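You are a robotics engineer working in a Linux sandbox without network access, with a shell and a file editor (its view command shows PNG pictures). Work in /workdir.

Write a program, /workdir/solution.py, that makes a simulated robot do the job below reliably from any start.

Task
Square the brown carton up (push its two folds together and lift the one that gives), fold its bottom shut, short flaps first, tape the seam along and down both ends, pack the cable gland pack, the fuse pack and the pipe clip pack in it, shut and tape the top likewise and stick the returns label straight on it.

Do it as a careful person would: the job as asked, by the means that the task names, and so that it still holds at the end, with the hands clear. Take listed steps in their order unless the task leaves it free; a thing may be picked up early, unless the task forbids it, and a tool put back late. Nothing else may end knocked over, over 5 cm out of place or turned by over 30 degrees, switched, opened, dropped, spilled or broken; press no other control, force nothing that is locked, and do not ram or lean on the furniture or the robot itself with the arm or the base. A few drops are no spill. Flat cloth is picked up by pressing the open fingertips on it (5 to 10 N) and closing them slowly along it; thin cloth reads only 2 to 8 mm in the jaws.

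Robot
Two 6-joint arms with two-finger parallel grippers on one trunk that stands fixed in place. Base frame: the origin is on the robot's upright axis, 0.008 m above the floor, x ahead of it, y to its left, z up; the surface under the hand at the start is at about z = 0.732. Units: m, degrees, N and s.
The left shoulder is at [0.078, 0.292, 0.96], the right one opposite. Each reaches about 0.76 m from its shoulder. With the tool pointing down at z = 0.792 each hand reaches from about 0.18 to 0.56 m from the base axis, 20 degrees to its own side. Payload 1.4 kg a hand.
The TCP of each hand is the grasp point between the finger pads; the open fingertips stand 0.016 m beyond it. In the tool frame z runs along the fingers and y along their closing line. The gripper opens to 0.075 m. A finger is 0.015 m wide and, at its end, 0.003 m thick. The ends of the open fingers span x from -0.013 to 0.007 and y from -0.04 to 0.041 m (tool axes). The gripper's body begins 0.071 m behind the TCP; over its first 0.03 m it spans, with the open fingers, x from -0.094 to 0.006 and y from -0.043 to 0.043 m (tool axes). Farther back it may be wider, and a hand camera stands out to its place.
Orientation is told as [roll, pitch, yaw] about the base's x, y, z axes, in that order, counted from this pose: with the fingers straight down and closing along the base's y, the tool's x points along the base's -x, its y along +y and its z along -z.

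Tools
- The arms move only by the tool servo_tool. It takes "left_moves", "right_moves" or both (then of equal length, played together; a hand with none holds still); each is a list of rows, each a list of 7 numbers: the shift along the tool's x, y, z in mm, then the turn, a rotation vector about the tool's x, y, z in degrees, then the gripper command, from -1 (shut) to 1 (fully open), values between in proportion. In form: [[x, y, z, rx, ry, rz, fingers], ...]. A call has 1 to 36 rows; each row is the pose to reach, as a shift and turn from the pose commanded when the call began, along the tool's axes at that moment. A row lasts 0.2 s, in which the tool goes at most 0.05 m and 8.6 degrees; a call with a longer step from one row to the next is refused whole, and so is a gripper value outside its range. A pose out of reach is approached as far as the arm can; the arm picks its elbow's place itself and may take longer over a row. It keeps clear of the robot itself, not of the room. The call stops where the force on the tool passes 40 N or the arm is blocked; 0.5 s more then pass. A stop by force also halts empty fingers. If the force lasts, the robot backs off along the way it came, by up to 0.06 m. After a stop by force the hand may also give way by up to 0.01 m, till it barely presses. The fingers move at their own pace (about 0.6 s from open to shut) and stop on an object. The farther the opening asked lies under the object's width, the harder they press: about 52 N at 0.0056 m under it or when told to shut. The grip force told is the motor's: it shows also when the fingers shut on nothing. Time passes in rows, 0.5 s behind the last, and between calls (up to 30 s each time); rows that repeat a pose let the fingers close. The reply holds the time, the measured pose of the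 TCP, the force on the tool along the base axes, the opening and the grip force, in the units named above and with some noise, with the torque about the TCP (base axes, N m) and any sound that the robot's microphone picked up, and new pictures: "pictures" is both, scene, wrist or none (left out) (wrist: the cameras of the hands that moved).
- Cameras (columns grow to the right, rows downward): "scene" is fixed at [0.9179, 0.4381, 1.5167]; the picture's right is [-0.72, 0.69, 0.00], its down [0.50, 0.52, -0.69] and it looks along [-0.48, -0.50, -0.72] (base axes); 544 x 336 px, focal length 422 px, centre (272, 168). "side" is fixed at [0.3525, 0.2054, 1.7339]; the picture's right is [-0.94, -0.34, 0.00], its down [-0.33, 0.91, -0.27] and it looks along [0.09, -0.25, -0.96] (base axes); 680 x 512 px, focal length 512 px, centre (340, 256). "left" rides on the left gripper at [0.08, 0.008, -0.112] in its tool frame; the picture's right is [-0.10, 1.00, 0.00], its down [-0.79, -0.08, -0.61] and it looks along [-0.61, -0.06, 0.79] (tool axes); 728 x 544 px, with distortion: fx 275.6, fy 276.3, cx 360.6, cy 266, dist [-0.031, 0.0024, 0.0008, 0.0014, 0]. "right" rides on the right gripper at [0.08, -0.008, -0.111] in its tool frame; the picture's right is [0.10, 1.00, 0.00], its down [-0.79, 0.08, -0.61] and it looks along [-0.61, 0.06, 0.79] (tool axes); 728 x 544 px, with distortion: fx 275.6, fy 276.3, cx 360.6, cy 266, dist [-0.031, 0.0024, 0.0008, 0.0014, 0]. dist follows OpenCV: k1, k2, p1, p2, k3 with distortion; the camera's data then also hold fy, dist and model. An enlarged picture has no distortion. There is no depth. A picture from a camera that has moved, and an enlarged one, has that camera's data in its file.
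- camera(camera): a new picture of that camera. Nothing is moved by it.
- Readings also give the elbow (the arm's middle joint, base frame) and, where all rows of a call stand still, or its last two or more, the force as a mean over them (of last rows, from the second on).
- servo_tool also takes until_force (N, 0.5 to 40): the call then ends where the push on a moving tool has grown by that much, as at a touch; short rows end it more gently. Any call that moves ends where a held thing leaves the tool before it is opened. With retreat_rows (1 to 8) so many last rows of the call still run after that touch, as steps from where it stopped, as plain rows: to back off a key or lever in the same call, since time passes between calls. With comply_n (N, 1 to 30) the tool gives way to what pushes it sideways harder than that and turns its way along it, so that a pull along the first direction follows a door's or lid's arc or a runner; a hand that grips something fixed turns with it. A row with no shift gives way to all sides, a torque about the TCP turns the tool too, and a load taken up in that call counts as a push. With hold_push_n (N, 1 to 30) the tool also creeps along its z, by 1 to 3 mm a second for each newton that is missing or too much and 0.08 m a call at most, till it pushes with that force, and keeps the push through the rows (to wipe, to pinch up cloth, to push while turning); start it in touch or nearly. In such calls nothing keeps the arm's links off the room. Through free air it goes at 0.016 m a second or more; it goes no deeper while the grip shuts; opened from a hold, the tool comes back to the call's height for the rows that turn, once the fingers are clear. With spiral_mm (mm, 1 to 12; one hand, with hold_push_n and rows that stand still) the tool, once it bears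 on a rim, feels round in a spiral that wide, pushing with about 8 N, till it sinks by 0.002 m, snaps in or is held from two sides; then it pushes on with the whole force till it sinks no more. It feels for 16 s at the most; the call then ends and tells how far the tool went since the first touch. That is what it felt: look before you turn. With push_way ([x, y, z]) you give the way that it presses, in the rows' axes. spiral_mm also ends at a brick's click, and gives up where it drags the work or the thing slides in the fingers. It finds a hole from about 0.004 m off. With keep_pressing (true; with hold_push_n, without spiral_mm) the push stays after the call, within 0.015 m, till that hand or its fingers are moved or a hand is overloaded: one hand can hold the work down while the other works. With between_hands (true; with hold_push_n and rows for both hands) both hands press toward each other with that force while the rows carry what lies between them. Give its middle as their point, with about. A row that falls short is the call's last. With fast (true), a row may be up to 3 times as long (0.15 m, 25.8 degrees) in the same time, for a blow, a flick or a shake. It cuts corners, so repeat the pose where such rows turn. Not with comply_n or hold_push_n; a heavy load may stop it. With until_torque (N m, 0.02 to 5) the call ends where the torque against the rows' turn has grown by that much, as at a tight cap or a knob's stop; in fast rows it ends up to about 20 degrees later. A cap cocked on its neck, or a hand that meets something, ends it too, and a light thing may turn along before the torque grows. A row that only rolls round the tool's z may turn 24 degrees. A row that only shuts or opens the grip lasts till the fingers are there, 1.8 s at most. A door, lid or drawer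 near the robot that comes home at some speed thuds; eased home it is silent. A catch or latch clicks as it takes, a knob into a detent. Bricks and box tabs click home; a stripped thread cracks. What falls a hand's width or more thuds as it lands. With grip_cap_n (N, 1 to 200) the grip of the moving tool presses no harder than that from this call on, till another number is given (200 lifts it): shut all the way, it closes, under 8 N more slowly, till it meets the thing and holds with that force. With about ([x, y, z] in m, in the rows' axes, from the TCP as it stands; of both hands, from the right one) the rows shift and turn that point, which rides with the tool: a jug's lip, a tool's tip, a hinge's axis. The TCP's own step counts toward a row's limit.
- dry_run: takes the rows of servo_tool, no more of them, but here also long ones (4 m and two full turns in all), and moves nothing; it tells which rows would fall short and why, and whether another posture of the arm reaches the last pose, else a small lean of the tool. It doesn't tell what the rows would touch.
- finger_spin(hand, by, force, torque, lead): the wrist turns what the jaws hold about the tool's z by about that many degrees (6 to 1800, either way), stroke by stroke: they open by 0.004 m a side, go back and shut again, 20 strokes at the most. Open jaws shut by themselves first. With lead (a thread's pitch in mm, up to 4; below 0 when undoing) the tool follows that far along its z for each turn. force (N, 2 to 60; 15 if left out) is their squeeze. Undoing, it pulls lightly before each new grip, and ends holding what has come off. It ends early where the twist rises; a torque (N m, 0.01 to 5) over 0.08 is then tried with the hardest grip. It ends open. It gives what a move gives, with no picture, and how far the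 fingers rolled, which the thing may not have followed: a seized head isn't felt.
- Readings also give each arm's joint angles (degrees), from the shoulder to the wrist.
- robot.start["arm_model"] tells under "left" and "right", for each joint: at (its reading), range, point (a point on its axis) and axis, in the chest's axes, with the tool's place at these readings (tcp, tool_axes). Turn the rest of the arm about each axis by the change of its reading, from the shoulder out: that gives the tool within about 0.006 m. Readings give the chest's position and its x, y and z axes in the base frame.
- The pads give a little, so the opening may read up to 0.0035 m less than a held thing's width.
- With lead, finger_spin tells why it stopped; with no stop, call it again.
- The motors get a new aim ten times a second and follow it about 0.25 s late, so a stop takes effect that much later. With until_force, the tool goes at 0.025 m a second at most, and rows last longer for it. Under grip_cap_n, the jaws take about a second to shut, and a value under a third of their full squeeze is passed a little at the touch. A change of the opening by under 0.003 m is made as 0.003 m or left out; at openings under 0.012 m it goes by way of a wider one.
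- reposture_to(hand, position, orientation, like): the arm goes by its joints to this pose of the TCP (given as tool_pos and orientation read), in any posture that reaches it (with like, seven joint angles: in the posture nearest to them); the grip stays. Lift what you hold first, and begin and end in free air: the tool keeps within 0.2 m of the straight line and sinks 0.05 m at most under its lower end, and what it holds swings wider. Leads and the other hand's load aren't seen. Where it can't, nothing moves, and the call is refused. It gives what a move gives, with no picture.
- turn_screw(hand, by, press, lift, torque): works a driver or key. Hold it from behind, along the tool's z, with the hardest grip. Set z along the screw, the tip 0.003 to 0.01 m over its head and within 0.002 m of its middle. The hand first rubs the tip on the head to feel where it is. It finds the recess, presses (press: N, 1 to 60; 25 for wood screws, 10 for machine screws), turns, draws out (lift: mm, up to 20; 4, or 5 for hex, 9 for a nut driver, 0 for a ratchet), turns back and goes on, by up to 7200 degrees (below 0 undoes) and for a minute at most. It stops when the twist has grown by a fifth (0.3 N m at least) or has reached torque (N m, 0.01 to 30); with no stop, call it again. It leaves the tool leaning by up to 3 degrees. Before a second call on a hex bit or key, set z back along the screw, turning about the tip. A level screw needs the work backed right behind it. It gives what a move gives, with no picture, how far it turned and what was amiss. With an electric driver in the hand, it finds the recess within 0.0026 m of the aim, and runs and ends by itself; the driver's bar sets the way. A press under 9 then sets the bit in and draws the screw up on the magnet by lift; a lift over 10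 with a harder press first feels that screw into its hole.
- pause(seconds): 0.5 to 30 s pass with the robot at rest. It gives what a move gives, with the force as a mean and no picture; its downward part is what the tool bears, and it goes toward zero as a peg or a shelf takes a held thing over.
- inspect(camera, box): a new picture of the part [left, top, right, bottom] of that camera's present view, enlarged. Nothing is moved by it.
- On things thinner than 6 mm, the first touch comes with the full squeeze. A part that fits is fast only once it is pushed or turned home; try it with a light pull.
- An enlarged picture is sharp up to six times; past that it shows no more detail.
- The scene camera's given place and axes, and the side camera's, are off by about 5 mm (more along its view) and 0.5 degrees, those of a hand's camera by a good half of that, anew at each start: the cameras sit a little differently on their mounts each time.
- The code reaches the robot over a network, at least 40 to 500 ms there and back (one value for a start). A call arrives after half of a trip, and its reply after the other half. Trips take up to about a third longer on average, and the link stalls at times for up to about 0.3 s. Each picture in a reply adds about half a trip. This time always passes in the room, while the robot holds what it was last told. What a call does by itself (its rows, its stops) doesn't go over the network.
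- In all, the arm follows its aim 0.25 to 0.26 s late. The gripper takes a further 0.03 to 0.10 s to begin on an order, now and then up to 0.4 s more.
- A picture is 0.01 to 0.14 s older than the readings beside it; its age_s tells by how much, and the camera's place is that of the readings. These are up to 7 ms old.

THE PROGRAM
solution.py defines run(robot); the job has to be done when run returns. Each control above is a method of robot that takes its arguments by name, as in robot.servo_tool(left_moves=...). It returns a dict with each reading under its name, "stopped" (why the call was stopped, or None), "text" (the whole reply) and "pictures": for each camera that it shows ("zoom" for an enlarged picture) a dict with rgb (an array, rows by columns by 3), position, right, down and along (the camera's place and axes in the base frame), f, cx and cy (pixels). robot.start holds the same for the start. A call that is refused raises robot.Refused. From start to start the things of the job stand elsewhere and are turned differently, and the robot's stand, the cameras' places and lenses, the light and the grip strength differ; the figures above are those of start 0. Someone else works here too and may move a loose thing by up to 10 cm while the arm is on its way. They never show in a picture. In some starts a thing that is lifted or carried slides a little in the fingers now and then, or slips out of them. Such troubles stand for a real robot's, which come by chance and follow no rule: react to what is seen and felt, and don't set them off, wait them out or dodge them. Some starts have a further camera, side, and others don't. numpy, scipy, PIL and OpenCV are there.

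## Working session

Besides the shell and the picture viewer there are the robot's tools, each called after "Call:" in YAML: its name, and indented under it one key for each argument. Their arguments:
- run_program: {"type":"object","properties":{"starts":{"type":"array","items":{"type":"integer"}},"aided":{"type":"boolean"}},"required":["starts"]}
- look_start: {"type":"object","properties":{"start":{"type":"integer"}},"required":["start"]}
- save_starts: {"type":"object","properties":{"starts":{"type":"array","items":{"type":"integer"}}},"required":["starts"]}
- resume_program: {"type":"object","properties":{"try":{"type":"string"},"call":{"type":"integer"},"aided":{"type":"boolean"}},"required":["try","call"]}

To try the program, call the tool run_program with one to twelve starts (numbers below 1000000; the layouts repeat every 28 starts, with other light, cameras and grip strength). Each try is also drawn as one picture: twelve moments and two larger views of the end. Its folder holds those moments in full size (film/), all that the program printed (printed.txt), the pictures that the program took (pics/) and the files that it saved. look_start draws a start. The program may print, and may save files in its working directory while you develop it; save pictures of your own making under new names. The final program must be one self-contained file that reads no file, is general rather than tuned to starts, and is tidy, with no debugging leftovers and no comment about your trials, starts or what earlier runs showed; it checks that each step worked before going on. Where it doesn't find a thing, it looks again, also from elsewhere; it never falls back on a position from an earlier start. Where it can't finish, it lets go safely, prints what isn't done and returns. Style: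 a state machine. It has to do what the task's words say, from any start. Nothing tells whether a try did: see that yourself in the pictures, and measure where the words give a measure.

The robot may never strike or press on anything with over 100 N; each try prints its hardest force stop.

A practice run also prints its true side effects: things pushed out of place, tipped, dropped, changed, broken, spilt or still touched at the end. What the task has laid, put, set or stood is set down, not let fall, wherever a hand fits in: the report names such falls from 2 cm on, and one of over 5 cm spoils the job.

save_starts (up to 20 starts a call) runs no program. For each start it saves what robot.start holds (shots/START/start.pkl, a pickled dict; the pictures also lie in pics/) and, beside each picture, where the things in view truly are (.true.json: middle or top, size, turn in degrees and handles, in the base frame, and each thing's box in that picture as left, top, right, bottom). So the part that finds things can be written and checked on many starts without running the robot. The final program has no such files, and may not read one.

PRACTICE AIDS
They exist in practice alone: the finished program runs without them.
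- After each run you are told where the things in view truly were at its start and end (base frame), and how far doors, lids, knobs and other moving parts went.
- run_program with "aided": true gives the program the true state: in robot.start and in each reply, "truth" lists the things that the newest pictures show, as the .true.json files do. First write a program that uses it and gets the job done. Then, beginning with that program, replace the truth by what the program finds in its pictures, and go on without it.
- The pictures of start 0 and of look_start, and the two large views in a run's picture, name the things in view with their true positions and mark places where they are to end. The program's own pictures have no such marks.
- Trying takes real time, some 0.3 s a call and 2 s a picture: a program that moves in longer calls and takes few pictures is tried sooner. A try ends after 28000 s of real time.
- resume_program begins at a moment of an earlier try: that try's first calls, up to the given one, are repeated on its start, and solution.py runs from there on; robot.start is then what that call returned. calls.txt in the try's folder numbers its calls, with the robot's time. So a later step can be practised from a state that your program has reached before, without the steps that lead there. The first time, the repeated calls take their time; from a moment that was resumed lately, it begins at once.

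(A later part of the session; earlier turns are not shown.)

```bash
cd /workdir && cat step1.py
```

```text
# ---------------------------------------------------------------- taking things up and putting them down

Holds = namedtuple('Holds', 'taken held cost')


def backed(poses, by=0.06):
    return poses @ pose(-by * Z)


def way_out(arm, by=0.06):
    """A pose back along the fingers, or more upward where the arm's limits are in the way."""
    poses = np.array([shifted(arm.goal, by * unit(up * Z - arm.goal[:3, 2])) for up in (0, 0.5, 1, 2, 4)])
    return poses[np.minimum(leeway(arm.sign, poses), 2).argmax()]


def pack_holds(pack, tilts=range(-60, 61, 10), along=0.0):
    """Ways to take a pack across its width. Taken with the jaws askew, it rights itself between them."""
    ways = [(yaw, tilt, roll) for yaw in (0, 180) for tilt in tilts for roll in (-20, -10, 0, 10, 20)]
    tip = max(0.006, pack.size[2] - 0.024) * Z
    held = np.array([at(tip + along * cos(yaw) * X, rot(Z, yaw) @ rot(Y, tilt) @ DOWN)[0] for yaw, tilt, _ in ways])
    taken = np.array([shifted(turned(T, tip, X, roll), max(0, 0.04 * sin(abs(roll)) + 0.003 - tip[2]) * Z)
                      for T, (_, _, roll) in zip(held, ways)])
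    return Holds(taken, held, np.array([(tilt / 50) ** 2 + (roll / 400 / pack.size[2]) ** 2 for _, tilt, roll in ways]))


def plan_carry(arm, thing, holds, spots, around, cost=0.0):
    """How to take a thing and where of the spots to put it: the tool in its frame, taking and holding, and the spot."""
    gap = thing.load.gap
    taking = rate_holds(arm, thing.T @ holds.taken, around, gap, holds.cost)
    good = np.flatnonzero(taking < taking.min() + 2.5)
    putting = rate_holds(arm, (spots[:, None] @ holds.held[good]).reshape(-1, 4, 4), around, gap,
                         np.add.outer(cost + np.zeros(len(spots)), taking[good]).ravel())
    spot, k = divmod(putting.argmin(), len(good))
    return holds.taken[good[k]], holds.held[good[k]], spots[spot]


def plan_aside(arm, room, pack, work, claimed, around):
    """A plan to put a pack clear of the claimed points, where it is easy to take for packing."""
    spots = places(np.arange(0.2, 0.62, 0.02), np.arange(0.0, 0.66, 0.02), range(-75, 76, 15), room.z)
    outline = grid((-0.05, -0.04), (0.05, 0.04), 0.02, 0.01).reshape(-1, 3)
    free = np.minimum(spacing(spots, outline, around[1:] + [Balls(np.insert(claimed, 3, 0.01, 1))]), room.inset(spots[:, :3, 3]) - 0.05)
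    good = (free > 0.008) & (app(inv(room.edge), spots[:, :3, 3])[:, 1] < 0.6)
    cost = rate_holds(arm, spots[good] @ pack_holds(pack, [-40]).held[0], room.around(pack) + [Block(work, (0.23, 0.16, 0.36))], OPEN,
                      2 * np.exp(-free[good] / 0.02))
    best = np.argsort(cost)[:min(120, np.isfinite(cost).sum())]
    return plan_carry(arm, pack, pack_holds(pack), spots[good][best], around, cost[best])


# ---------------------------------------------------------------- squaring the carton and standing it up

LYING = pose((-0.02, 0, 0.079), rot(X, 90))


def at_folds(corner, roll=0.0, foot=0.035, off=0.0, slants=(0, 0)):
    """The two tools at the folds of the opening carton, in the frame of the flat one. The carton is opened by
    `corner` and rolled about its lowest hinge, which lies at `foot`. While it is flat the trailing fingers stand
    on the table, which puts the leading ones at the height of the folds."""
    hinge = np.array([foot, 0, BOARD])
    folds = hinge + LENGTH * (sin(roll) * Z - cos(roll) * X), hinge + WIDTH * (cos(corner - roll) * X + sin(corner - roll) * Z)
    across, notched = unit(folds[1] - folds[0]), ramp(corner, 20, 70)
    left = rot(Z, slants[0] / 3) @ rot(X, slants[0]) @ rot(Y, -np.interp(corner, [30, 70, 140], [20, 35, 48]))
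    right = rot(X, slants[1]) @ rot(Y, np.interp(corner, [0, 70, 140], [25, 50, 58]))
    return (at(folds[0] - (0.003 + off) * across, left @ aim(-Z, x=-Y), TIP + [0.005, -0.003, 0])[0],
            at(folds[1] + (0.002 - 0.006 * notched + off) * across, right @ aim(-Z, x=-Y), TIP + [0.005, 0.0105 * (1 - notched), 0])[0])


def overfolded(corner):
    """The roll that keeps the folds level while the carton is folded past square, and where its foot is then."""
    return corner, 0.6 * max(0, corner - 70), np.interp(corner, [70, 140], [0.035, 0.06])


def stand_path(carton, work):
    """The carton on its way to stand at the work place, with its seam level. Hanging by its flap it droops, so
    it is turned a little past upright."""
    B, path = carton.B, []
    turn = wrap(heading(work[:, 0]) - heading(B[:, 0]))
    roll = heading((B[:3, :3].T @ rot(Z, -turn) @ work[:3, 1])[1:])
    for t, past, lift in ((0, 0, 0), (0.25, 0, 0.015), (0.5, 0, 0.025), (0.8, 0, 0.025), (1, 6, 0.02), (1, 3.5, 0)):
        R = rot(Z, turn * t) @ B[:3, :3] @ rot(X, roll * t - past)
        foot = min(R[2] @ (0, y, z) for y in (-0.079, 0.079) for z in carton.ends())
        path.append(pose((*blend(B, work, t)[:2, 3], work[2, 3] + lift - foot), R))


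def plan_stand(arm, path, corner, around):
    """The tool holds the upper long flap along the path. It comes at it a little from above."""
    ways, slants = [], np.arange(-60, 1, 10)
    for slant in slants:
        poses = path @ flap_frame(pose(), 1, 0, corner) @ pose((0, 0.075 * cos(corner), 0.057), rot(X, slant) @ aim(-Z, x=Y))
        poses[0] = turned(poses[0], poses[0, :3, 3], path[0, :3, 0], -12)
        ways.append([shifted(poses[0], 0.05 * path[0, :3, 2]), *poses, backed(poses[-1], 0.07)])
    return Options(arm, ways, [around] * len(ways[0]), 0.05, (slants / 50) ** 2).best()


def plan_place(room):
    """Where the carton is best stood to be worked on."""
    spots = places(np.arange(0.38, 0.55, 0.01), np.arange(-0.26, -0.03, 0.01), (-43, -47, -51), room.z)
    off = (spots[:, :2, 3] - [0.46, -0.13]) / [0.04, 0.07]
    cost = dot(off, off) + ((heading(spots[:, :, 0].T) + 47) / 6) ** 2
    outline = rim(0.228, 0.158, 0.03)
    for thing, wanted in ((room.leaflet, 0.06), (room.label, 0.08)):
        cost += np.exp((wanted - spacing(spots, outline, [thing.block()])) / 0.02)
    cost += np.exp((0.115 - room.inset(spots[:, :3, 3])) / 0.015)
    return spots[cost.argmin()]


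def rate_squaring(arms, spots, around):
    """For each place of the flat carton, the cost of squaring it there and the slants of the two tools."""
    slants = np.arange(0, 31, 10)
    stages = np.array([[at_folds(*stage, slants=(slant, slant)) for stage in
                        ((2, 0, 0.035, 0.012), (70,), overfolded(135), (85, 0, 0.09, 0.03))] for slant in slants])
    costs = np.array([Options(arm, (spots[:, None, None] @ stages[:, :, k]).reshape(-1, 4, 4, 4), [around[1:]] * 4, 0.015,
                              np.tile((slants / 22) ** 2, len(spots)), 5000, False).rating.reshape(len(spots), -1)
                      for k, arm in enumerate(arms)])
    return costs.min(2).sum(0), slants[costs.argmin(2)].T


def plan_layout(arms, room, work):
    """The path along which the flat carton is slid to where it can be squared and stood up (one pose if it lies
    there), and the points of the table that all this claims."""
    F, around = room.flat.T, room.around(*room.packs)
    things = [thing.block() for thing in (room.leaflet, room.label, room.gun)]
    outline = rim(0.374, 0.253, 0.01)
    claim = np.vstack([outline, rim(0.5, 0.08, 0.01)])
    spots = places(work[0, 3] + np.arange(-0.08, 0.07, 0.02), np.arange(-0.24, 0.05, 0.02), range(-110, -59, 10), room.z)
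    spots = np.array([F, *spots[(spacing(spots, outline, things) > 0.02) & (room.inset(spots[:, :3, 3]) > 0.12)]])
    cost = rate_squaring(arms, spots, around)[0] + [2 * (T != F).any() + np.dot(apart(T, F), [5, 0.02]) for T in spots]
    cost += 1.5 * sum(spacing(spots, claim, [pack.block()]) < 0.015 for pack in room.packs)
    least, best = min(0.012, spacing(F, outline, things) - 0.002), (np.inf,)
    for k in np.argsort(cost):
        if cost[k] >= best[0]:
            break
        stand = stand_path(Carton(spots[k] @ LYING), work)
        slides = [np.array([shifted(blend(F, spots[k], t), -swerve * np.sqrt(4 * t * (1 - t)) * room.edge[:3, 0])
                            for t in np.linspace(0, 1, 7 if k else 1)]) for swerve in (0, 0.03, 0.06)]
        slides = [path for path in slides if spacing(path, outline, things).min() > least]
        with suppress(Setback):
            total = (cost[k] + plan_stand(arms[0], stand, 90, around).cost
                     + np.exp((0.012 - spacing(stand, cuboid((0.25, 0.158, 0.253)), around[1:])) / 0.008).sum())
            if slides and total < best[0]:
                points = [app(T, outline) for T in slides[0]] + [app(spots[k], claim), app(work, grid((-0.2, -0.12), (0.2, 0.12), 0.04, 0.01))]
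                best = total, slides[0], np.vstack([p.reshape(-1, 3) for p in points])
    if len(best) == 1:
        raise Setback('there is no room to square the carton')
    return best[1:]


def plan_slide(arms, path, points, obstacles):
    R, off = pads_first(-Z, 61)
    options = [Options(arm, at([app(T, point) for T in path] + [app(path[0], point + 0.03 * Z)], R),
                       [obstacles] * (len(path) + 1), 0, 2 * off) for arm, point in zip(arms, points)]
    return [plan._replace(poses=plan.poses[:-1]) for plan in (together(*options) if len(arms) == 2 else [options[0].best()])]


def plan_lift(arms, carton, there, pivot, high, around):
    """Two fingertips on the end walls are an axle by which the carton is lifted. Returns the axle's path and their plans."""
    ends = [pose(app(T, pivot), rot(Z, heading(T[:, 0]))) for T in (carton.B, there)]
    path = [ends[0]] * 2 + [shifted(T, (high - T[2, 3]) * Z) for T in ends] + [ends[1]] * 2
    top, options = np.concatenate(carton.pieces())[:, 2].max() - ends[0][2, 3] + 0.015, []
    for arm in arms:
        R, off = leaning(arm.sign * (ends[0] + ends[1])[:3, 0], 68)
        points = [app(T, -arm.sign * (0.115 + gap) * X) for T, gap in zip(path, (0.025, 0, 0, 0, 0, 0.025))]
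        options.append(Options(arm, at(points, R), [around + [Block(T, (0.228, 0.32, 0.3), (top - 0.15) * Z)] for T in path], 0, 2 * off))
    return path, together(*options)


def in_reach(arm, room, pack):
    holds = pack_holds(pack)
    with suppress(Setback):
        return rate_holds(arm, pack.T @ holds.taken, room.around(pack), OPEN, holds.cost).min() < 5


def rate_holds(arm, poses, around, gap, cost):
    return Options(arm, np.stack([backed(poses), poses], 1), [around] * 2, gap, cost).rating


def plan_draw(room, pack, obstacles):
    """A straight path that brings a pack nearer to the left arm."""
    home = np.array([0.35, 0.3, room.z]) - pack.T[:3, 3]
    paths = np.array([[shifted(pack.T, t * rot(Z, turn) @ unit(home)) for t in np.linspace(0, length, 6)]
                      for turn in range(-60, 61, 10) for length in (0.06, 0.1, 0.14, 0.18)])
    ends = paths[:, -1, :3, 3]
    free = np.minimum(spacing(paths[:, 1:], rim(*pack.size[:2], 0.01), obstacles).min(1), room.inset(ends) - 0.05)
    return paths[(np.linalg.norm(ends - pack.T[:3, 3] - home, axis=1) + 0.1 * np.exp(-free / 0.01)).argmin()]
```

```bash
cd /workdir && cat job0.py job1.py job9.py
```

```text
# ---------------------------------------------------------------- the job

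LENS, AXIS, GAZE = np.array([0.08, 0, -0.112]), unit([-0.61, 0, 0.79]), unit([-0.36, 0, 0.93])
REST = np.array([0, -8, 98, 76, 90, 0.0])


class Looking:
    """Finding things, and the first two states of the job."""

    def __init__(self, robot):
        self.body = Body(robot)
        self.left, self.right = self.body.arms
        self.eyes = Eyes(self.body)
        self.room, self.packed = Room(), []
        self.carton = self.work = self.home = self.park = None

    def lookouts(self, arm, point, distances, obstacles, steep=0.55, most=400):
        """Poses from which an arm's camera looks down at a point."""
        R = ATTITUDES[(ATTITUDES @ GAZE)[:, 2] < -steep]
        poses = np.concatenate([at(point, R, LENS + d * GAZE) for d in distances])
        poses = poses[ik(arm.sign, poses[:, 0])[0][:, 1] > -20]
        far = np.abs(ik(arm.sign, poses[:, 0])[0] - arm.q).mean(1)
        other = self.body.other(arm)
        return Options(arm, poses, [obstacles + [Balls(other.balls(other.q))]], arm.gap, far / most * 10, most, touch=False)

    def rest(self, arm, obstacles, swing=0):
        self.body.travel(arm, fk(arm.sign, REST + [swing, 0, 0, 0, 0, 0])[0], obstacles, 0)

    def withdraw(self, arm):
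        """An arm stops pressing, draws back and goes to rest."""
        self.body.go(arm, [arm.goal, way_out(arm)], speed=0.06)
        self.rest(arm, self.obstacles())

    def survey(self):
        """Finds the flat carton and the leaflet roughly."""
        room, eyes = self.room, self.eyes
        air = [Block(pose((0.5, 0, room.z)), (2, 3, 0.24))]
        for swing in (10, -25):
            for arm in self.body.arms[::-1]:
                self.rest(arm, air, swing)
            views = {camera: eyes.view(camera) for camera in eyes.tones}
            for view in views.values():
                view.balance()
            found = [thing.candidates(list(views.values()), room.z, thing.region) for thing in (room.flat, room.leaflet)]
            if all(some and some[0][0] > 0.2 for some in found):
                room.flat.T, room.leaflet.T = (place(some[0][1], room.z) for some in found)
                eyes.tones = {camera: view.balance(app(room.flat.T, cuboid((0.3, 0.18, 0)))) for camera, view in views.items()}
                return self.measure
        raise Setback('the carton is not to be seen')

    def measure(self):
        """Calibrates arms and cameras on the flat carton and finds everything else in the same pictures."""
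        room, body, eyes = self.room, self.body, self.eyes
        middle = room.flat.T[:3, 3]
        air = [Block(pose((0.5, 0, room.z)), (2, 3, 0.19)),
               Block(room.leaflet.T @ SLANT, (0.48, 0.14, 0.36), (0, 0.04, 0.17))]
        shots = [Shot(camera, pose(), eyes.view(camera)) for camera in eyes.fixed]
        for arm in body.arms:
            options = self.lookouts(arm, middle, (0.28, 0.34, 0.41), air, most=4000)
            poses = options.poses[options.cost < options.cost.min() + 0.9, 0]
            q, chosen = ik(arm.sign, poses)[0], [0]
            while len(chosen) < 9:
                chosen.append(cdist(q / q.std(0), q[chosen] / q.std(0)).min(1).argmax())
            while chosen:
                body.travel(arm, poses[chosen.pop(np.abs(q[chosen] - arm.q).max(1).argmin())], air, 0)
                shots.append(Shot(arm.name, arm.told, eyes.view(arm.name)))
            for swing in (15, -20):
                self.rest(arm, air, swing)
                shots.append(Shot(arm.name, arm.told, eyes.view(arm.name)))
        errors, mounts, x = calibrate(shots, room.flat.pieces, [*middle[:2], heading(room.flat.T[:, 0]), room.z])
        for arm in body.arms:
            arm.calibrate(*errors[arm.name])
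        eyes.mounts = mounts
        views, room.z = [shot.view for shot in shots], x[3]

        def slots(T):
            points = np.array([[(x, y, 0.012) for x in np.linspace(-0.039, -0.031, 9)] for y in (-0.11, -0.08, 0.08, 0.11)])
            readings = [view.read('light', app(T, points)) for view in views]
            return np.mean(np.concatenate([np.ptp(light, axis=1)[seen.all(1)] for light, seen in readings]))

        room.flat.T = max((place(x + [0, 0, turn, 0], room.z) for turn in (0, 180)), key=slots)
        room.find_edge(views)
        room.leaflet.find(views, room.z, 0.2)
        for thing in [room.gun, room.label] + room.packs:
            if not thing.find(views, room.z, 0.4):
                self.seek(thing, air)
        return self.arrange

    def seek(self, thing, obstacles):
        """Looks over a thing's part of the table from several places."""
        arm = self.right if thing is self.room.gun else self.left
        for x, y in ((0.5, 0.3), (0.35, 0.5), (0.65, 0.5), (0.7, 0.1), (0.3, 0.1)):
            point = np.array([x, y if arm is self.left else -0.2 - y, self.room.z])
            self.body.travel(arm, self.lookouts(arm, point, (0.33, 0.41, 0.5), obstacles).best().poses[0], obstacles, 0)
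            if thing.find([self.eyes.view(arm.name)], self.room.z):
                return
        raise Setback('the %s is not to be seen' % thing.name)

    def glances(self, point, radius):
        """Views of a place from the fixed cameras and from the hands that face it and press on nothing."""
        views = self.eyes.close_ups(point, radius)
        for arm in self.body.arms:
            if unit(point - app(arm.T, LENS)) @ arm.T[:3, :3] @ AXIS > cos(55) and not arm.force.any():
                views.append(self.eyes.view(arm.name))
        return views

    def sight(self, thing):
        """Looks where a thing is now. Returns whether it was seen at once and where it was before."""
        was, middle = thing.T, app(thing.T, thing.middle)
        views = self.glances(middle, 0.13 + thing.size.max() / 2)
        for view in views:
            if self.carton and apart(view.T, self.carton.B)[0] < apart(view.T, pose(middle))[0]:
                view.hidden |= view.mask(self.carton.pieces())
        if not thing.find(views, self.room.z):
            self.seek(thing, self.obstacles())
            return False
        distance, angle = apart(was, thing.T)
        return distance < 0.015 and angle < 10

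    def obstacles(self, *without):
        return self.room.around(*without) + (self.carton.blocks() if self.carton else [self.room.flat.block()])

    def glimpse(self, loose=()):
        """Looks at the carton from where the cameras are. Returns whether it was made out."""
        views = self.glances(self.carton.B[:3, 3], 0.27)
        best = self.carton.find(views, loose)
        for other in [self.carton.at(B) for B in self.carton.others if best < 0.8]:
            share = other.find(views, loose)
            if share > best + 0.05:
                best, self.carton = share, other
        if best:
            self.carton.others = []
        return best > 0

    def locate(self, loose=()):
        """Finds where the opened carton is, how square, and how its loose flaps stand."""
        for arm in [None] + [arm for arm in self.body.arms if not arm.force.any() and not arm.weight]:
            if arm:
                self.look_at(arm, self.carton.B[:3, 3], (0.3, 0.36, 0.43))
            if self.glimpse(loose):
                return self.carton.B
        raise Setback('the carton is not as it should be')

    def fetch(self, arm, thing, planner):
        """Lifts a thing as the planner says, and returns where that has it go. If it slides in the fingers it is taken anew."""
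        body, load = self.body, thing.load
        for _ in range(7):
            taken, held, spot = planner()
            body.travel(arm, backed(thing.T @ taken), self.obstacles(), load.gap)
            if not self.sight(thing):
                continue
            T = thing.T @ taken
            body.go(arm, backed(T, 0.05), speed=0.1)
            body.settle(arm)
            body.go(arm, T, speed=0.06)
            if np.linalg.norm(arm.error()) < 0.012:
                body.settle(arm, tries=1)
                if abs(body.grip(arm, 0, load.force) - load.width) < 0.005:
                    thing.held = held
                    body.go(thing.burden(arm, held), shifted(T, 0.018 * Z), speed=0.08)
                    if self.feel(arm, thing) < 0.008:
                        return spot
                    if thing.held is not None:
                        body.go(arm, shifted(arm.goal, (thing.T - arm.T @ inv(thing.held))[2, 3] * Z), speed=0.05)
            self.release(arm, thing)
            self.sight(thing)
        raise Setback('the %s cannot be taken' % thing.name)

    def put(self, arm, thing, spot):
        """Carries what an arm holds to a spot, sets it down and lets go of it."""
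        body = self.body
        body.travel(arm, shifted(spot @ thing.held, 0.025 * Z), self.obstacles())
        if self.feel(arm, thing) == np.inf:
            raise Setback('the %s has slipped from the hand' % thing.name)
        body.go(arm, shifted(spot @ thing.held, 0.012 * Z), speed=0.1)
        body.settle(arm)
        body.go(arm, shifted(spot @ thing.held, -0.001 * Z), speed=0.04)
        self.release(arm, thing)
        thing.T = spot
        self.sight(thing)

    def bring(self, ways):
        """Takes the arms to their waypoints through free air, the left one first."""
        obstacles = self.obstacles()
        if self.left.clearance(ik(1, ways[self.left].T)[0], [Balls(self.right.balls(self.right.q))]) < 0.05:
            self.rest(self.right, obstacles, 10)
        for arm, way in ways.items():
            self.body.travel(arm, way.T, obstacles, way.gap)

    def slide(self, arms, path, points, around):
        """Fingertips press on top of a thing, at points of it, and lead it along a path."""
        body = self.body
        plans = dict(zip(arms, plan_slide(arms, path, points, around)))
        self.bring({arm: Way(shifted(plan.poses[0], 0.03 * Z), gap=0) for arm, plan in plans.items()})
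        body.move(**{arm.name: [plan.poses[0], Way(plan.poses[0], -6 * Z)] for arm, plan in plans.items()}, speed=0.05)
        body.move(**{arm.name: [Way(T, 4.5 * unit(T[:3, 3] - S[:3, 3]) - 6 * Z) for S, T in zip(plan.poses, plan.poses[1:])]
                     for arm, plan in plans.items()}, speed=0.06)
        ends = {arm.name: shifted(arm.goal, arm.error()) for arm in arms}
        body.move(**{name: [Way(T, -4 * Z), T, shifted(T, 0.04 * Z)] for name, T in ends.items()}, speed=0.1)

    def put_aside(self, pack, claimed):
        """Moves a pack to within easy reach and off the claimed points. One that lies too far to be taken is drawn nearer."""
        arm, room = self.left, self.room
        if not in_reach(arm, room, pack):
            path = plan_draw(room, pack, self.obstacles(pack)[1:])
            self.slide([arm], path, [pack.size[2] * Z], room.around())
            pack.T = path[-1]
            self.look_at(arm, pack.T[:3, 3], (0.25, 0.33))
            self.sight(pack)
        self.put(arm, pack, self.fetch(arm, pack, lambda: plan_aside(arm, room, pack, self.work, claimed, self.obstacles(pack))))

    def feel(self, arm, thing):
        """Looks how a thing lies in the hand. Returns how far it has slid, which is endless if it is gone."""
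        was = thing.held
        arm.carry()
        thing.held = thing.find_hold(self.eyes.view(arm.name), arm.T) if arm.gap > 0.01 else None
        if thing.held is None:
            return np.inf
        thing.burden(arm, thing.held)
        distance, angle = apart(was, thing.held)
        return max(distance, angle / 1000)

    def release(self, arm, thing):
        arm.carry()
        thing.held = None
        self.body.go(arm, arm.goal)
        self.body.grip(arm, thing.load.gap)
        self.body.go(arm, backed(arm.goal), speed=0.1)

    def moved(self):
        """Whether the carton is seen to have been moved since the last look."""
        was = self.carton.B
        return self.glimpse() and apart(was, self.carton.B)[0] > 0.007

    def look_at(self, arm, point, distances, steep=0.55):
        obstacles = self.obstacles()
        self.body.travel(arm, self.lookouts(arm, point, distances, obstacles, steep).best().poses[0], obstacles)

    def stand_by(self, arm, blocks):
        """An arm goes to rest as near to the work as it can without being in the way of these blocks."""
        swing = next((swing for swing in (10, 0, -10, -20, -30) if arm.clearance(REST + [swing, 0, 0, 0, 0, 0], blocks, 0) > 0.06), -40)
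        self.rest(arm, self.obstacles(), swing)


class Squaring(Looking):
    """From the flat carton to the tube that stands bottom up."""

    def arrange(self):
        """Makes room: puts packs aside and slides the flat carton to where both hands can get at its folds."""
        room, body = self.room, self.body
        self.work = plan_place(room)
        for _ in range(4):
            self.sight(room.flat)
            path, claimed = plan_layout(body.arms, room, self.work)
            for pack in room.packs:
                if pack.block().distance(claimed).min() < 0.01:
                    self.put_aside(pack, claimed)
            if len(path) == 1:
                return self.square
            across = 0.1 * path[3, 1, :3]
            self.slide(body.arms, path, [0.01 * Z + across, 0.011 * Z - across], room.around())
            room.flat.T = path[-1]
        raise Setback('the flat carton does not slide into place')

    def square(self):
        """Pushes the folds together, lifts the right one, and folds the carton well past square, since it springs back."""
        body, room = self.body, self.room
        slants = rate_squaring(body.arms, room.flat.T[None], room.around(*room.packs))[1][0]

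        def ways(stage, force, down=(0, 0), raised=0.0):
            A, B = (room.flat.T @ T for T in at_folds(*stage, slants=slants))
            push = force * unit(app(B, TIP) - app(A, TIP))
            return (Way(A, push * [1, 1, 0] - down[0] * Z, 0),
                    Way(shifted(B, raised * Z), -push - down[1] * Z, 0.015 if stage[0] < 40 else 0.025))

        def squeeze(*steps, speed=0.06):
            for step in steps:
                body.move(*ways(*step), speed=speed)
            return np.linalg.norm(app(self.left.T, TIP) - app(self.right.T, TIP))

        def let_go():
            body.move(*(backed(arm.goal, 0.05) for arm in body.arms), speed=0.1)

        flat, beside = (2,), (2, 0, 0.035, 0.009)
        self.bring({arm: Way(shifted(way.T, 0.04 * Z), gap=way.gap) for arm, way in zip(body.arms, ways(beside, 0))})
        if not self.sight(room.flat):
            return self.arrange
        span = squeeze((beside, 0), (beside, 0, (4, 3)), (flat, 8, (4, 3)), (flat, 12, (5, 4)), speed=0.05)
        squeeze((flat, 14, (5, -1), 0.02), (flat, 21, (6, -1), 0.03), speed=0.04)
        if squeeze(((18,), 20, (5, 0)), ((26,), 16, (4, 0)), ((34,), 13, (4, 0))) > span - 0.018:
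            squeeze(((18,), 13, (4, 0)), (flat, 10), (beside, 0))
            let_go()
            raise Setback('the carton has not opened')
        squeeze(((45,), 9, (4, 0)), ((57,), 6, (4, 0)), ((70,), 5, (3, 0)))
        squeeze(*((overfolded(corner), 5, (-0.5, -0.5)) for corner in (90, 110, 125, 140)), speed=0.08)
        body.wait(8)
        squeeze(((120, 22, 0.08), 3), ((97, 0, 0.09), 1.5), ((88, 0, 0.09), 0.5), ((80, 0, 0.09, 0.012), 0))
        let_go()
        self.carton = Carton(room.flat.T @ LYING)
        self.locate()
        return self.stand

    def stand(self):
        """Takes the lying carton by its upper flap and stands it on its other end."""
        if self.carton.B[2, 2] > 0.5:
            return self.take_pack if self.carton.lower == SHUT else self.turn_gun
        self.lift_by_flap()
        return self.stand

    def lift_by_flap(self):
        body, arm, carton = self.body, self.left, self.carton
        path = stand_path(carton, self.work)
        poses = plan_stand(arm, path, carton.corner, self.room.around()).poses
        self.stand_by(self.right, [block for B in path for block in carton.at(B).blocks()])
        body.travel(arm, poses[0], self.obstacles(), 0.05)
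        if self.moved():
            return
        body.go(arm, [poses[1], Way(shifted(poses[1], 0.005 * Z), gap=0.018)], speed=0.1)
        if body.grip(arm, 0, 40) < 0.001:
            raise Setback('the flap was missed')
        arm.carry(1.0, app(inv(poses[2]), path[1, :3, 3]))
        standing = shifted(self.work, -carton.ends()[0] * Z)
        carton.others = [standing, carton.B]
        body.go(arm, list(poses[2:-2]), speed=0.12)
        body.settle(arm)
        body.go(arm, poses[-2], speed=0.04)
        carton.B = standing
        arm.carry()
        body.go(arm, [poses[-2], Way(poses[-2], gap=0.012)], rest=3)
        body.grip(arm, 0.05)
        body.go(arm, poses[-1], speed=0.1)
        self.locate()

    def lift_by_walls(self, pivot, height, there):
        """Both hands lift the carton between two fingertips, under which it is free to swing, and set it down in a new pose."""
        body, carton = self.body, self.carton
        path, plans = plan_lift(body.arms, carton, there, pivot, self.room.z + height, self.room.around())

        def lead(k, squeeze, lift=0.0, speed=0.06):
            body.move(*(Way(plan.poses[k], arm.sign * squeeze * path[k][:3, 0] + lift * Z) for arm, plan in zip(body.arms, plans)), speed=speed)
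            if max(np.linalg.norm(arm.error()) for arm in body.arms) > 0.016:
                raise Setback('the carton has slipped from between the hands')

        self.bring({arm: Way(plan.poses[0], gap=0) for arm, plan in zip(body.arms, plans)})
        if self.moved():
            return
        body.settle(*body.arms)
        for squeeze in (0, 3, 7):
            lead(1, squeeze)
        carton.others = [there, pose((*there[:2, 3], carton.B[2, 3]), carton.B[:3, :3])]
        for k in (2, 3, 4):
            lead(k, 7, 0.5, 0.04)
        carton.B = there
        for k, squeeze in ((4, 3), (4, 0), (5, 0)):
            lead(k, squeeze)
        for arm in body.arms:
            self.rest(arm, self.obstacles())
        self.locate()

    def centre(self, loose=()):
        """Finds the standing carton, and brings it back to the work place if it has strayed."""
        for _ in range(3):
            B = self.locate(loose)
            if np.linalg.norm((B - self.work)[:2, 3]) < 0.035 and apart(B, self.work)[1] < 9:
                break
            if self.carton.lower == OPENED and max(self.carton.upper) < 30:
                self.lift_by_flap()
            else:
                height = -self.carton.ends()[0]
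                self.lift_by_walls(0.02 * Z, height + 0.023, shifted(self.work, height * Z))
        return self.carton.B


# The states in their order. A setback sends the job back to the first one of its line.
STAGES = [('survey', 'measure'), ('arrange', 'square'), ('stand',), ('turn_gun',), ('fold_short_flaps',), ('fold_long_flaps',),
          ('take_gun', 'cover', 'start_tape', 'finish_tape'), ('park_gun',), ('turn_over',), ('turn',), ('take_pack', 'stow_pack'),
          ('return_gun',), ('take_label',), ('press_label',)]
MOST_ENTRIES, MOST_SETBACKS = 16, 3


class Job(Labelling):
    """The state machine. Each state is a method that returns the next one."""

    def run(self, state):
        entries, setbacks = Counter(), Counter()
        while state:
            name = state.__name__
            entries[name] += 1
            try:
                if entries[name] > MOST_ENTRIES:
                    raise Setback('this step is not getting anywhere')
                state = self.enter(state)
            except Setback as setback:
                print('%s: %s' % (name, setback))
                setbacks[name] += 1
                self.recover()
                if setbacks[name] >= MOST_SETBACKS:
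                    return
                state = getattr(self, next(stage[0] for stage in STAGES if name in stage))

    def enter(self, state):
        return state()

    def recover(self):
        """Both hands stop pressing, put back what they hold and come away. What they have lost is looked for."""
        body, room = self.body, self.room
        if self.work is None:
            return
        body.move(*(arm.T for arm in body.arms))
        for arm, things in ((self.right, [room.gun]), (self.left, room.packs)):
            thing = next((thing for thing in things if thing.held is not None), None)
            if thing and self.feel(arm, thing) < np.inf:
                self.put(arm, thing, thing.T)
            arm.carry()
            if arm.gap > arm.order + 0.002:
                body.grip(arm, min(OPEN, arm.gap + 0.02))
            self.withdraw(arm)
            if thing and not (thing in room.packs and self.carton and self.inside(thing)):
                self.sight(thing)


def run(robot):
    job = Job(robot)
    job.run(job.survey)
```

```bash
cd /workdir && cat job2.py job3.py job4.py job5.py
```

```text
class Folding(Squaring):
    """Folding the flaps of whichever end is up."""

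    def fold_short_flaps(self):
        """Both hands push them in at once, and past level, since they spring back."""
        body, B = self.body, self.centre((0, 2))
        plans = plan_shorts(body.arms, B, self.room.around())

        def ways(angle, force=0.0):
            return [Way(short_poses(B, side, plan.poses[0, :3, :3], [angle])[0], -force * flap_frame(B, side, angle)[:3, 0],
                        short_gap(angle)) for plan, side in zip(plans, (2, 0))]

        self.bring({arm: Way(plan.poses[0], gap=short_gap(0)) for arm, plan in zip(body.arms, plans)})
        if self.moved():
            return self.fold_short_flaps
        for angle in (-5, -3, 6, 15, 24, 33, 42, 52, 62, 72, 82, 92, 103, 114, 114):
            body.move(*ways(angle, np.interp(angle, [0, 20, 40, 60, 100], [0, 3.5, 4.5, 4.5, 2.5])), speed=0.08)
            for arm in body.arms:
                if np.linalg.norm(arm.error()) > 0.03:
                    raise Setback('a short flap does not follow')
                arm.correct()
        body.wait(8)
        for angle in (90, 65):
            body.move(*ways(angle), speed=0.08)
        body.move(*(backed(arm.goal, 0.08) for arm in body.arms), speed=0.1)
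        self.carton.upper = (68, 0, 68, 0)
        return self.fold_long_flaps

    def fold_long_flaps(self):
        """The far flap goes half way and keeps the short ones down while the near one is shut. Let go, they spring
        back only part of the way."""
        body, (left, right), B, around = self.body, self.body.arms, self.centre((1, 3)), self.room.around()
        fold, hold = plan_far_flap(body.arms, self.carton, around)
        self.bring({left: Way(fold.poses[0], gap=STRIDES[0].gap), right: Way(hold.poses[0], gap=0)})
        if self.moved():
            return self.fold_long_flaps
        for stride, mine, other in list(zip(STRIDES, fold.poses, hold.poses))[1:]:
            down = -3 * Z * (stride.up < 0.01)
            body.move(Way(mine, down, stride.gap), Way(other, down), speed=0.08)
        if body.grip(left, 0, 30) > 0.007:
            body.go(right, hold.poses[0], speed=0.1)
            hold = plan_free(right, B, around, left)
            body.travel(right, hold.poses[0], self.obstacles())
            body.go(right, [hold.poses[1], Way(hold.poses[1], -7 * Z)], speed=0.06, rest=5)
            if left.gap > 0.007:
                raise Setback('the far long flap is caught')
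        pinch = left.T
        body.move(Way(pinch, -5 * Z), hold.poses[0], speed=0.1)
        self.carton.upper = (90, 57, 90, max(0, self.carton.upper[3] - 5))
        left.carry(contact=app(inv(pinch) @ B, [-0.005, 0.06, 0.06]))
        force = self.shut_flap(right, 3, 0.75, lambda angle: turned(pinch, app(pinch, TIP + 0.012 * X), B[:3, 0], -20 * ramp(angle, 25, 60)))
        left.carry()
        body.move([Way(left.T, gap=0.008), Way(shifted(left.T, 0.008 * B[:3, 1] + 0.018 * Z), gap=0.05)],
                  Way(right.goal, -(force + 4) * Z), speed=0.06, rest=2)
        body.go(left, backed(left.goal, 0.07), speed=0.1)
        self.carton.upper = (90, 32, 90, 90)
        self.shut_flap(left, 1, 0.4, lambda angle: right.goal)
        body.wait(5)
        body.move(*([shifted(arm.T, on_long_flap(B, side, 52, off) - on_long_flap(B, side, 90)) for off in (0.005, 0.04)]
                    for arm, side in ((left, 1), (right, 3))), speed=0.06)
        self.carton.upper = (88, 52, 88, 52)
        return self.take_gun

    def shut_flap(self, arm, side, share, beside):
        """A fingertip shuts a long flap with the force that this is found to take, which is returned. The other
        hand, which is on the carton, takes a share of that force and tells how the carton gives way."""
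        body, carton, other, around = self.body, self.carton, self.body.other(arm), self.room.around()
        T = plan_push(arm, carton, side, around, other).poses[0]
        body.travel(arm, T, around + carton_blocks(carton.B, carton.upper), 0)
        self.glimpse()
        B, R, first = carton.B, T[:3, :3], carton.upper[side]
        force, down, before = 0, other.force, other.error()
        body.go(arm, at(on_long_flap(B, side, first, 0.008), R)[0], speed=0.06)
        body.settle(arm, tries=1)
        angle, outward = first - 2, 0
        for _ in range(24):
            angle = min(90, angle + np.interp(angle - first, [15, 40], [7, 12]))
            H, sway = flap_frame(B, side, angle), (other.error() - before) * [1, 1, 0]
            push = -H[:3, 0] * (force + np.interp(angle - first, [22, 38], [2.3, 0.7]))
            body.move(**{arm.name: Way(at(on_long_flap(B, side, angle) + sway + outward * H[:3, 2], R)[0], push),
                         other.name: Way(beside(angle), down - share * push * [1, 1, 0])}, speed=0.06)
            force, (lag, _, slip) = arm.resistance(-H[:3, 0]), arm.error() @ H[:3, :3]
            if force > 18 or np.linalg.norm(arm.error()) > 0.025:
                break
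            if angle == 90 and lag < 0.008:
                return force
            outward = np.clip(outward - 0.6 * (outward + slip), -0.008, 0.008)
            angle -= np.clip(np.degrees(lag / 0.06), 0, 6)
        raise Setback('a long flap is caught')


class Taping(Folding):
    """Taping the seam of whichever end is up."""

    def turn_gun(self):
        """The wrist cannot take the gun in the working hold as it lies, so it is first laid down turned."""
        gun = self.room.gun
        self.park = self.fetch(self.right, gun, lambda: plan_park(self.right, self.room, self.work))
        self.home = gun.T if self.home is None else self.home
        self.put(self.right, gun, self.park)
        return self.fold_short_flaps

    def take_gun(self):
        self.centre((1, 3))
        self.fetch(self.right, self.room.gun, lambda: (WORKING_HOLD, WORKING_HOLD, None))
        return self.cover

    def cover(self):
        """The left hand shuts both long flaps and stays on them."""
        body, arm, gun, B = self.body, self.left, self.room.gun, self.locate((1, 3))
        R = plan_cover(arm, B, self.room.around(), gun_balls(self.right, gun, B, [(SEAM[2], ON_TOP, -35)])[:1]).poses[0, :3, :3]
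        body.travel(arm, shifted(covering(B, R, 45).T, 0.05 * Z), self.obstacles(), OPEN)
        if self.moved():
            return self.cover
        body.go(arm, covering(B, R, 40), speed=0.08)
        body.settle(arm, tries=1)
        force = 0
        for angle in (52, 60, 68, 76, 84, 90):
            body.go(arm, covering(B, R, angle, force + 2.5), speed=0.06, rest=1)
            force = min(20, arm.resistance(-Z))
        body.go(arm, covering(B, R, 90, 25), speed=0.06, rest=1)
        if not -0.035 < arm.error()[2] < 0.004:
            raise Setback('the long flaps do not shut')
        self.carton.upper = SHUT
        self.glimpse()
        return self.start_tape

    def roll(self, stations, pitch, force=0.0, toward=None):
        """Leads the roller through stations (x, z) of the carton's frame, pressing toward a direction of that frame.
        If the left hand is on the carton it pushes against that. Returns whether tape was heard to come off the roll."""
        B, (left, right), heard = self.carton.B, self.body.arms, ''
        normals = [] if toward is None else [B[:3, :3] @ toward]
        push = force * sum(normals, 0 * Z)
        brace = Way(left.goal, [*(-0.6 * push[:2]), left.force[2]]) if left.force.any() else None
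        for x, z in stations:
            right.correct(normals)
            self.body.move(brace, Way(gun_at(B, x, z, pitch) @ self.room.gun.held, push), speed=0.03)
            heard += self.body.heard
            if right.gap < 0.01:
                raise Setback('the tape gun has slipped from the hand')
            if np.linalg.norm(right.error()) > 0.025:
                raise Setback('the roller is off the seam')
        return 'rip' in heard

    def stick(self, stations, pitch, toward):
        """Rolls the tape on. Where none comes off the roll, the gun is swung a little to either side and pressed harder."""
        gun, missed, ahead = self.room.gun, 0, unit(np.subtract(stations[1], stations[0]))

        def swing(station, angle):
            eased = self.roll([station], pitch, 0, toward)
            gun.held = gun.held @ pose(R=rot(Y, angle))
            gun.burden(self.right, gun.held)
            return self.roll([station], pitch, 0, toward) or eased

        for station in stations:
            for angle, lead, force in RUBS:
                if angle and swing(station, angle) or self.roll([station + lead * ahead], pitch, force, toward):
                    missed = 0
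                    break
            else:
                missed += 1
            if missed > 1:
                raise Setback('the tape does not stick')

    def start_tape(self):
        """Tapes up the right end and as far along the seam as the left hand leaves room."""
        self.body.travel(self.right, gun_at(self.carton.B, 0.16, 0, -35) @ self.room.gun.held, self.obstacles())
        self.feel(self.right, self.room.gun)
        self.roll([(0.14, 0), (0.134, 0)], -35)
        self.stick([(ON_WALL, z) for z in LEG], -35, -X)
        self.roll([(ON_WALL, 0.043)], -35, 3, -X)
        self.roll([(ON_WALL, 0.05)], -35, 1.5, -X)
        self.roll([(0.128, 0.06), (0.127, 0.069), (0.118, 0.072), (0.102, 0.069)], -35)
        self.stick([(x, ON_TOP) for x in SEAM[:3]], -35, -Z)
        self.withdraw(self.left)
        return self.finish_tape

    def finish_tape(self):
        """Tapes the rest of the seam and down the left end, and draws the gun away until the tape parts."""
        body, (left, right), gun, B = self.body, self.body.arms, self.room.gun, self.locate()
        self.stick([(x, ON_TOP) for x in SEAM[3:]], -18, -Z)
        self.roll([(-0.103, ON_TOP)], -18, 3, -Z)
        self.roll([(-0.108, ON_TOP)], -18, 1.5, -Z)
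        self.roll([(-0.114, 0.07)], -12)
        self.roll([(-0.126, 0.069)], -4)
        self.roll([(-0.133, 0.06), (-0.133, 0.042)], 5)
        steady, force = plan_steady(body.arms, gun, B, self.room.around())
        body.travel(left, backed(steady, 0.03), self.obstacles(), 0)
        body.go(left, [steady, Way(steady, -force / 2 * Z), Way(steady, -force * Z)], speed=0.04)
        self.stick([(-ON_WALL, z) for z in LEG[::-1]], 5, X)
        self.roll([(-ON_WALL, 0), (-0.15, 0)], 5)
        body.go(right, plan_cut(right, gun, B, self.obstacles(), left).poses[-1], speed=0.04)
        if 'snap' not in body.heard:
            raise Setback('the tape has not parted')
        self.withdraw(left)
        return self.park_gun

    def park_gun(self):
        if self.room.gun.held is not None:
            self.put(self.right, self.room.gun, self.park)
        return self.return_gun if self.packed else self.turn_over

    def return_gun(self):
        gun = self.room.gun
        self.put(self.right, gun, self.fetch(self.right, gun, lambda: plan_return(self.right, gun, self.home, self.obstacles(gun))))
        return self.take_label


class Packing(Taping):
    """Turning the carton over and filling it."""

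    def turn_over(self):
        """From here on the carton's frame points to its top."""
        self.carton = Carton(self.carton.B @ pose(R=rot(X, 180)), 180 - self.carton.corner, OPENED, SHUT)
        return self.turn

    def turn(self):
        """Lifted off its middle, the carton swings round by a quarter turn."""
        if self.carton.B[2, 2] > -0.5:
            return self.stand
        self.lift_by_walls(PIVOT, 0.185, self.work @ ON_ITS_SIDE)
        return self.turn

    def take_pack(self):
        arm, room = self.left, self.room
        pack = next((pack for pack in room.packs if pack not in self.packed), None)
        if pack is None:
            return self.fold_short_flaps
        self.centre()
        try:
            plan_packing(arm, room, pack, self.carton)
        except Setback:
            self.put_aside(pack, app(self.carton.B, rim(0.3, 0.24, FLOOR)))
        self.fetch(arm, pack, lambda: plan_packing(arm, room, pack, self.carton))
        return self.stow_pack

    def stow_pack(self):
        body, arm, B = self.body, self.left, self.carton.B
        pack = next(pack for pack in self.room.packs if pack.held is not None)
        self.rest(self.right, self.obstacles(), 10)
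        body.travel(arm, way_in(arm, B, pack, pack.held)[0], self.obstacles())
        if self.feel(arm, pack) == np.inf:
            raise Setback('the %s has slipped from the hand' % pack.name)
        if self.moved():
            return self.stow_pack
        poses = list(way_in(arm, B, pack, pack.held))
        for k, T in enumerate(poses[:-1]):
            body.go(arm, T, speed=0.06)
            if np.linalg.norm(arm.error()) > 0.018:
                body.go(arm, poses[k::-1], speed=0.06)
                raise Setback('the hand does not go into the carton')
            body.settle(arm, tries=2)
        body.go(arm, [poses[-1], Way(poses[-1], -1.5 * Z)], speed=0.04)
        if arm.error()[2] > 0.02:
            body.go(arm, poses[::-1], speed=0.06)
            raise Setback('the %s does not go down into the carton' % pack.name)
        arm.carry()
        pack.T, pack.held = arm.T @ inv(pack.held), None
        body.go(arm, arm.goal)
        body.grip(arm, pack.size[1] + 0.007)
        body.go(arm, poses[-2::-1], speed=0.06)
        if not self.inside(pack):
            raise Setback('the %s is not in the carton' % pack.name)
        return self.take_pack

    def inside(self, pack):
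        """Looks into the carton from above, and counts a pack as packed if it shows there."""
        self.rest(self.left, self.obstacles(), -20)
        self.look_at(self.right, app(self.carton.B, 0.03 * X), (0.33, 0.38), 0.97)
        amount = self.eyes.view('right').read(pack.colour, app(self.carton.B, grid((-0.1, -0.07), (0.1, 0.07), 0.005, 0)))[0]
        if amount.sum() * 0.005 ** 2 > 0.15 * pack.size[0] * pack.size[1]:
            self.packed.append(pack)
        return pack in self.packed


class Labelling(Packing):
    """Sticking the label on the shut top."""

    def take_label(self):
        body, arm, room = self.body, self.left, self.room
        self.rest(self.right, self.obstacles())
        self.locate()
        held = plan_label(arm, room, self.carton)
        body.travel(arm, label_way(room, self.carton)[0] @ held, self.obstacles(), 0.02)
        if not self.sight(room.label):
            return self.take_label
        poses = label_way(room, self.carton) @ held
        for T in poses[:2]:
            body.go(arm, T, speed=0.04)
            body.settle(arm)
        body.grip(arm, 0, 20)
        body.go(arm, poses[2], speed=0.04)
        self.glances(app(arm.T, TIP), 0.2)
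        arm.carry(balls=[(*(d * poses[2, 2, :3] + 0.016 * Z), 0.035) for d in (-0.03, -0.07)])
        body.travel(arm, poses[3], self.obstacles())
        arm.carry()
        self.glimpse()
        poses = label_way(room, self.carton) @ held
        body.go(arm, poses[3], speed=0.06)
        body.settle(arm)
        body.go(arm, list(poses[4:]), speed=0.04)
        return self.press_label

    def press_label(self):
        """The right fingertip presses each third of the label on, and holds it while the left hand comes off the glue."""
        body, (left, right), B = self.body, self.body.arms, self.carton.B
        spots = plan_press(right, self.carton, self.room.around(), left)
        body.travel(right, spots[0, 0], self.obstacles(), 0)
        for k, (above, on) in enumerate(spots):
            body.go(right, [above, on, Way(on, -7 * Z)], speed=0.04, rest=3)
            if k == 1:
                body.go(right, Way(on, -13 * Z))
                body.grip(left, 0.012)
                body.go(left, shifted(left.goal, -0.05 * B[:3, 0]), speed=0.025)
                self.withdraw(left)
            body.go(right, [on, above], speed=0.06)
        self.withdraw(right)
        self.locate()
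```

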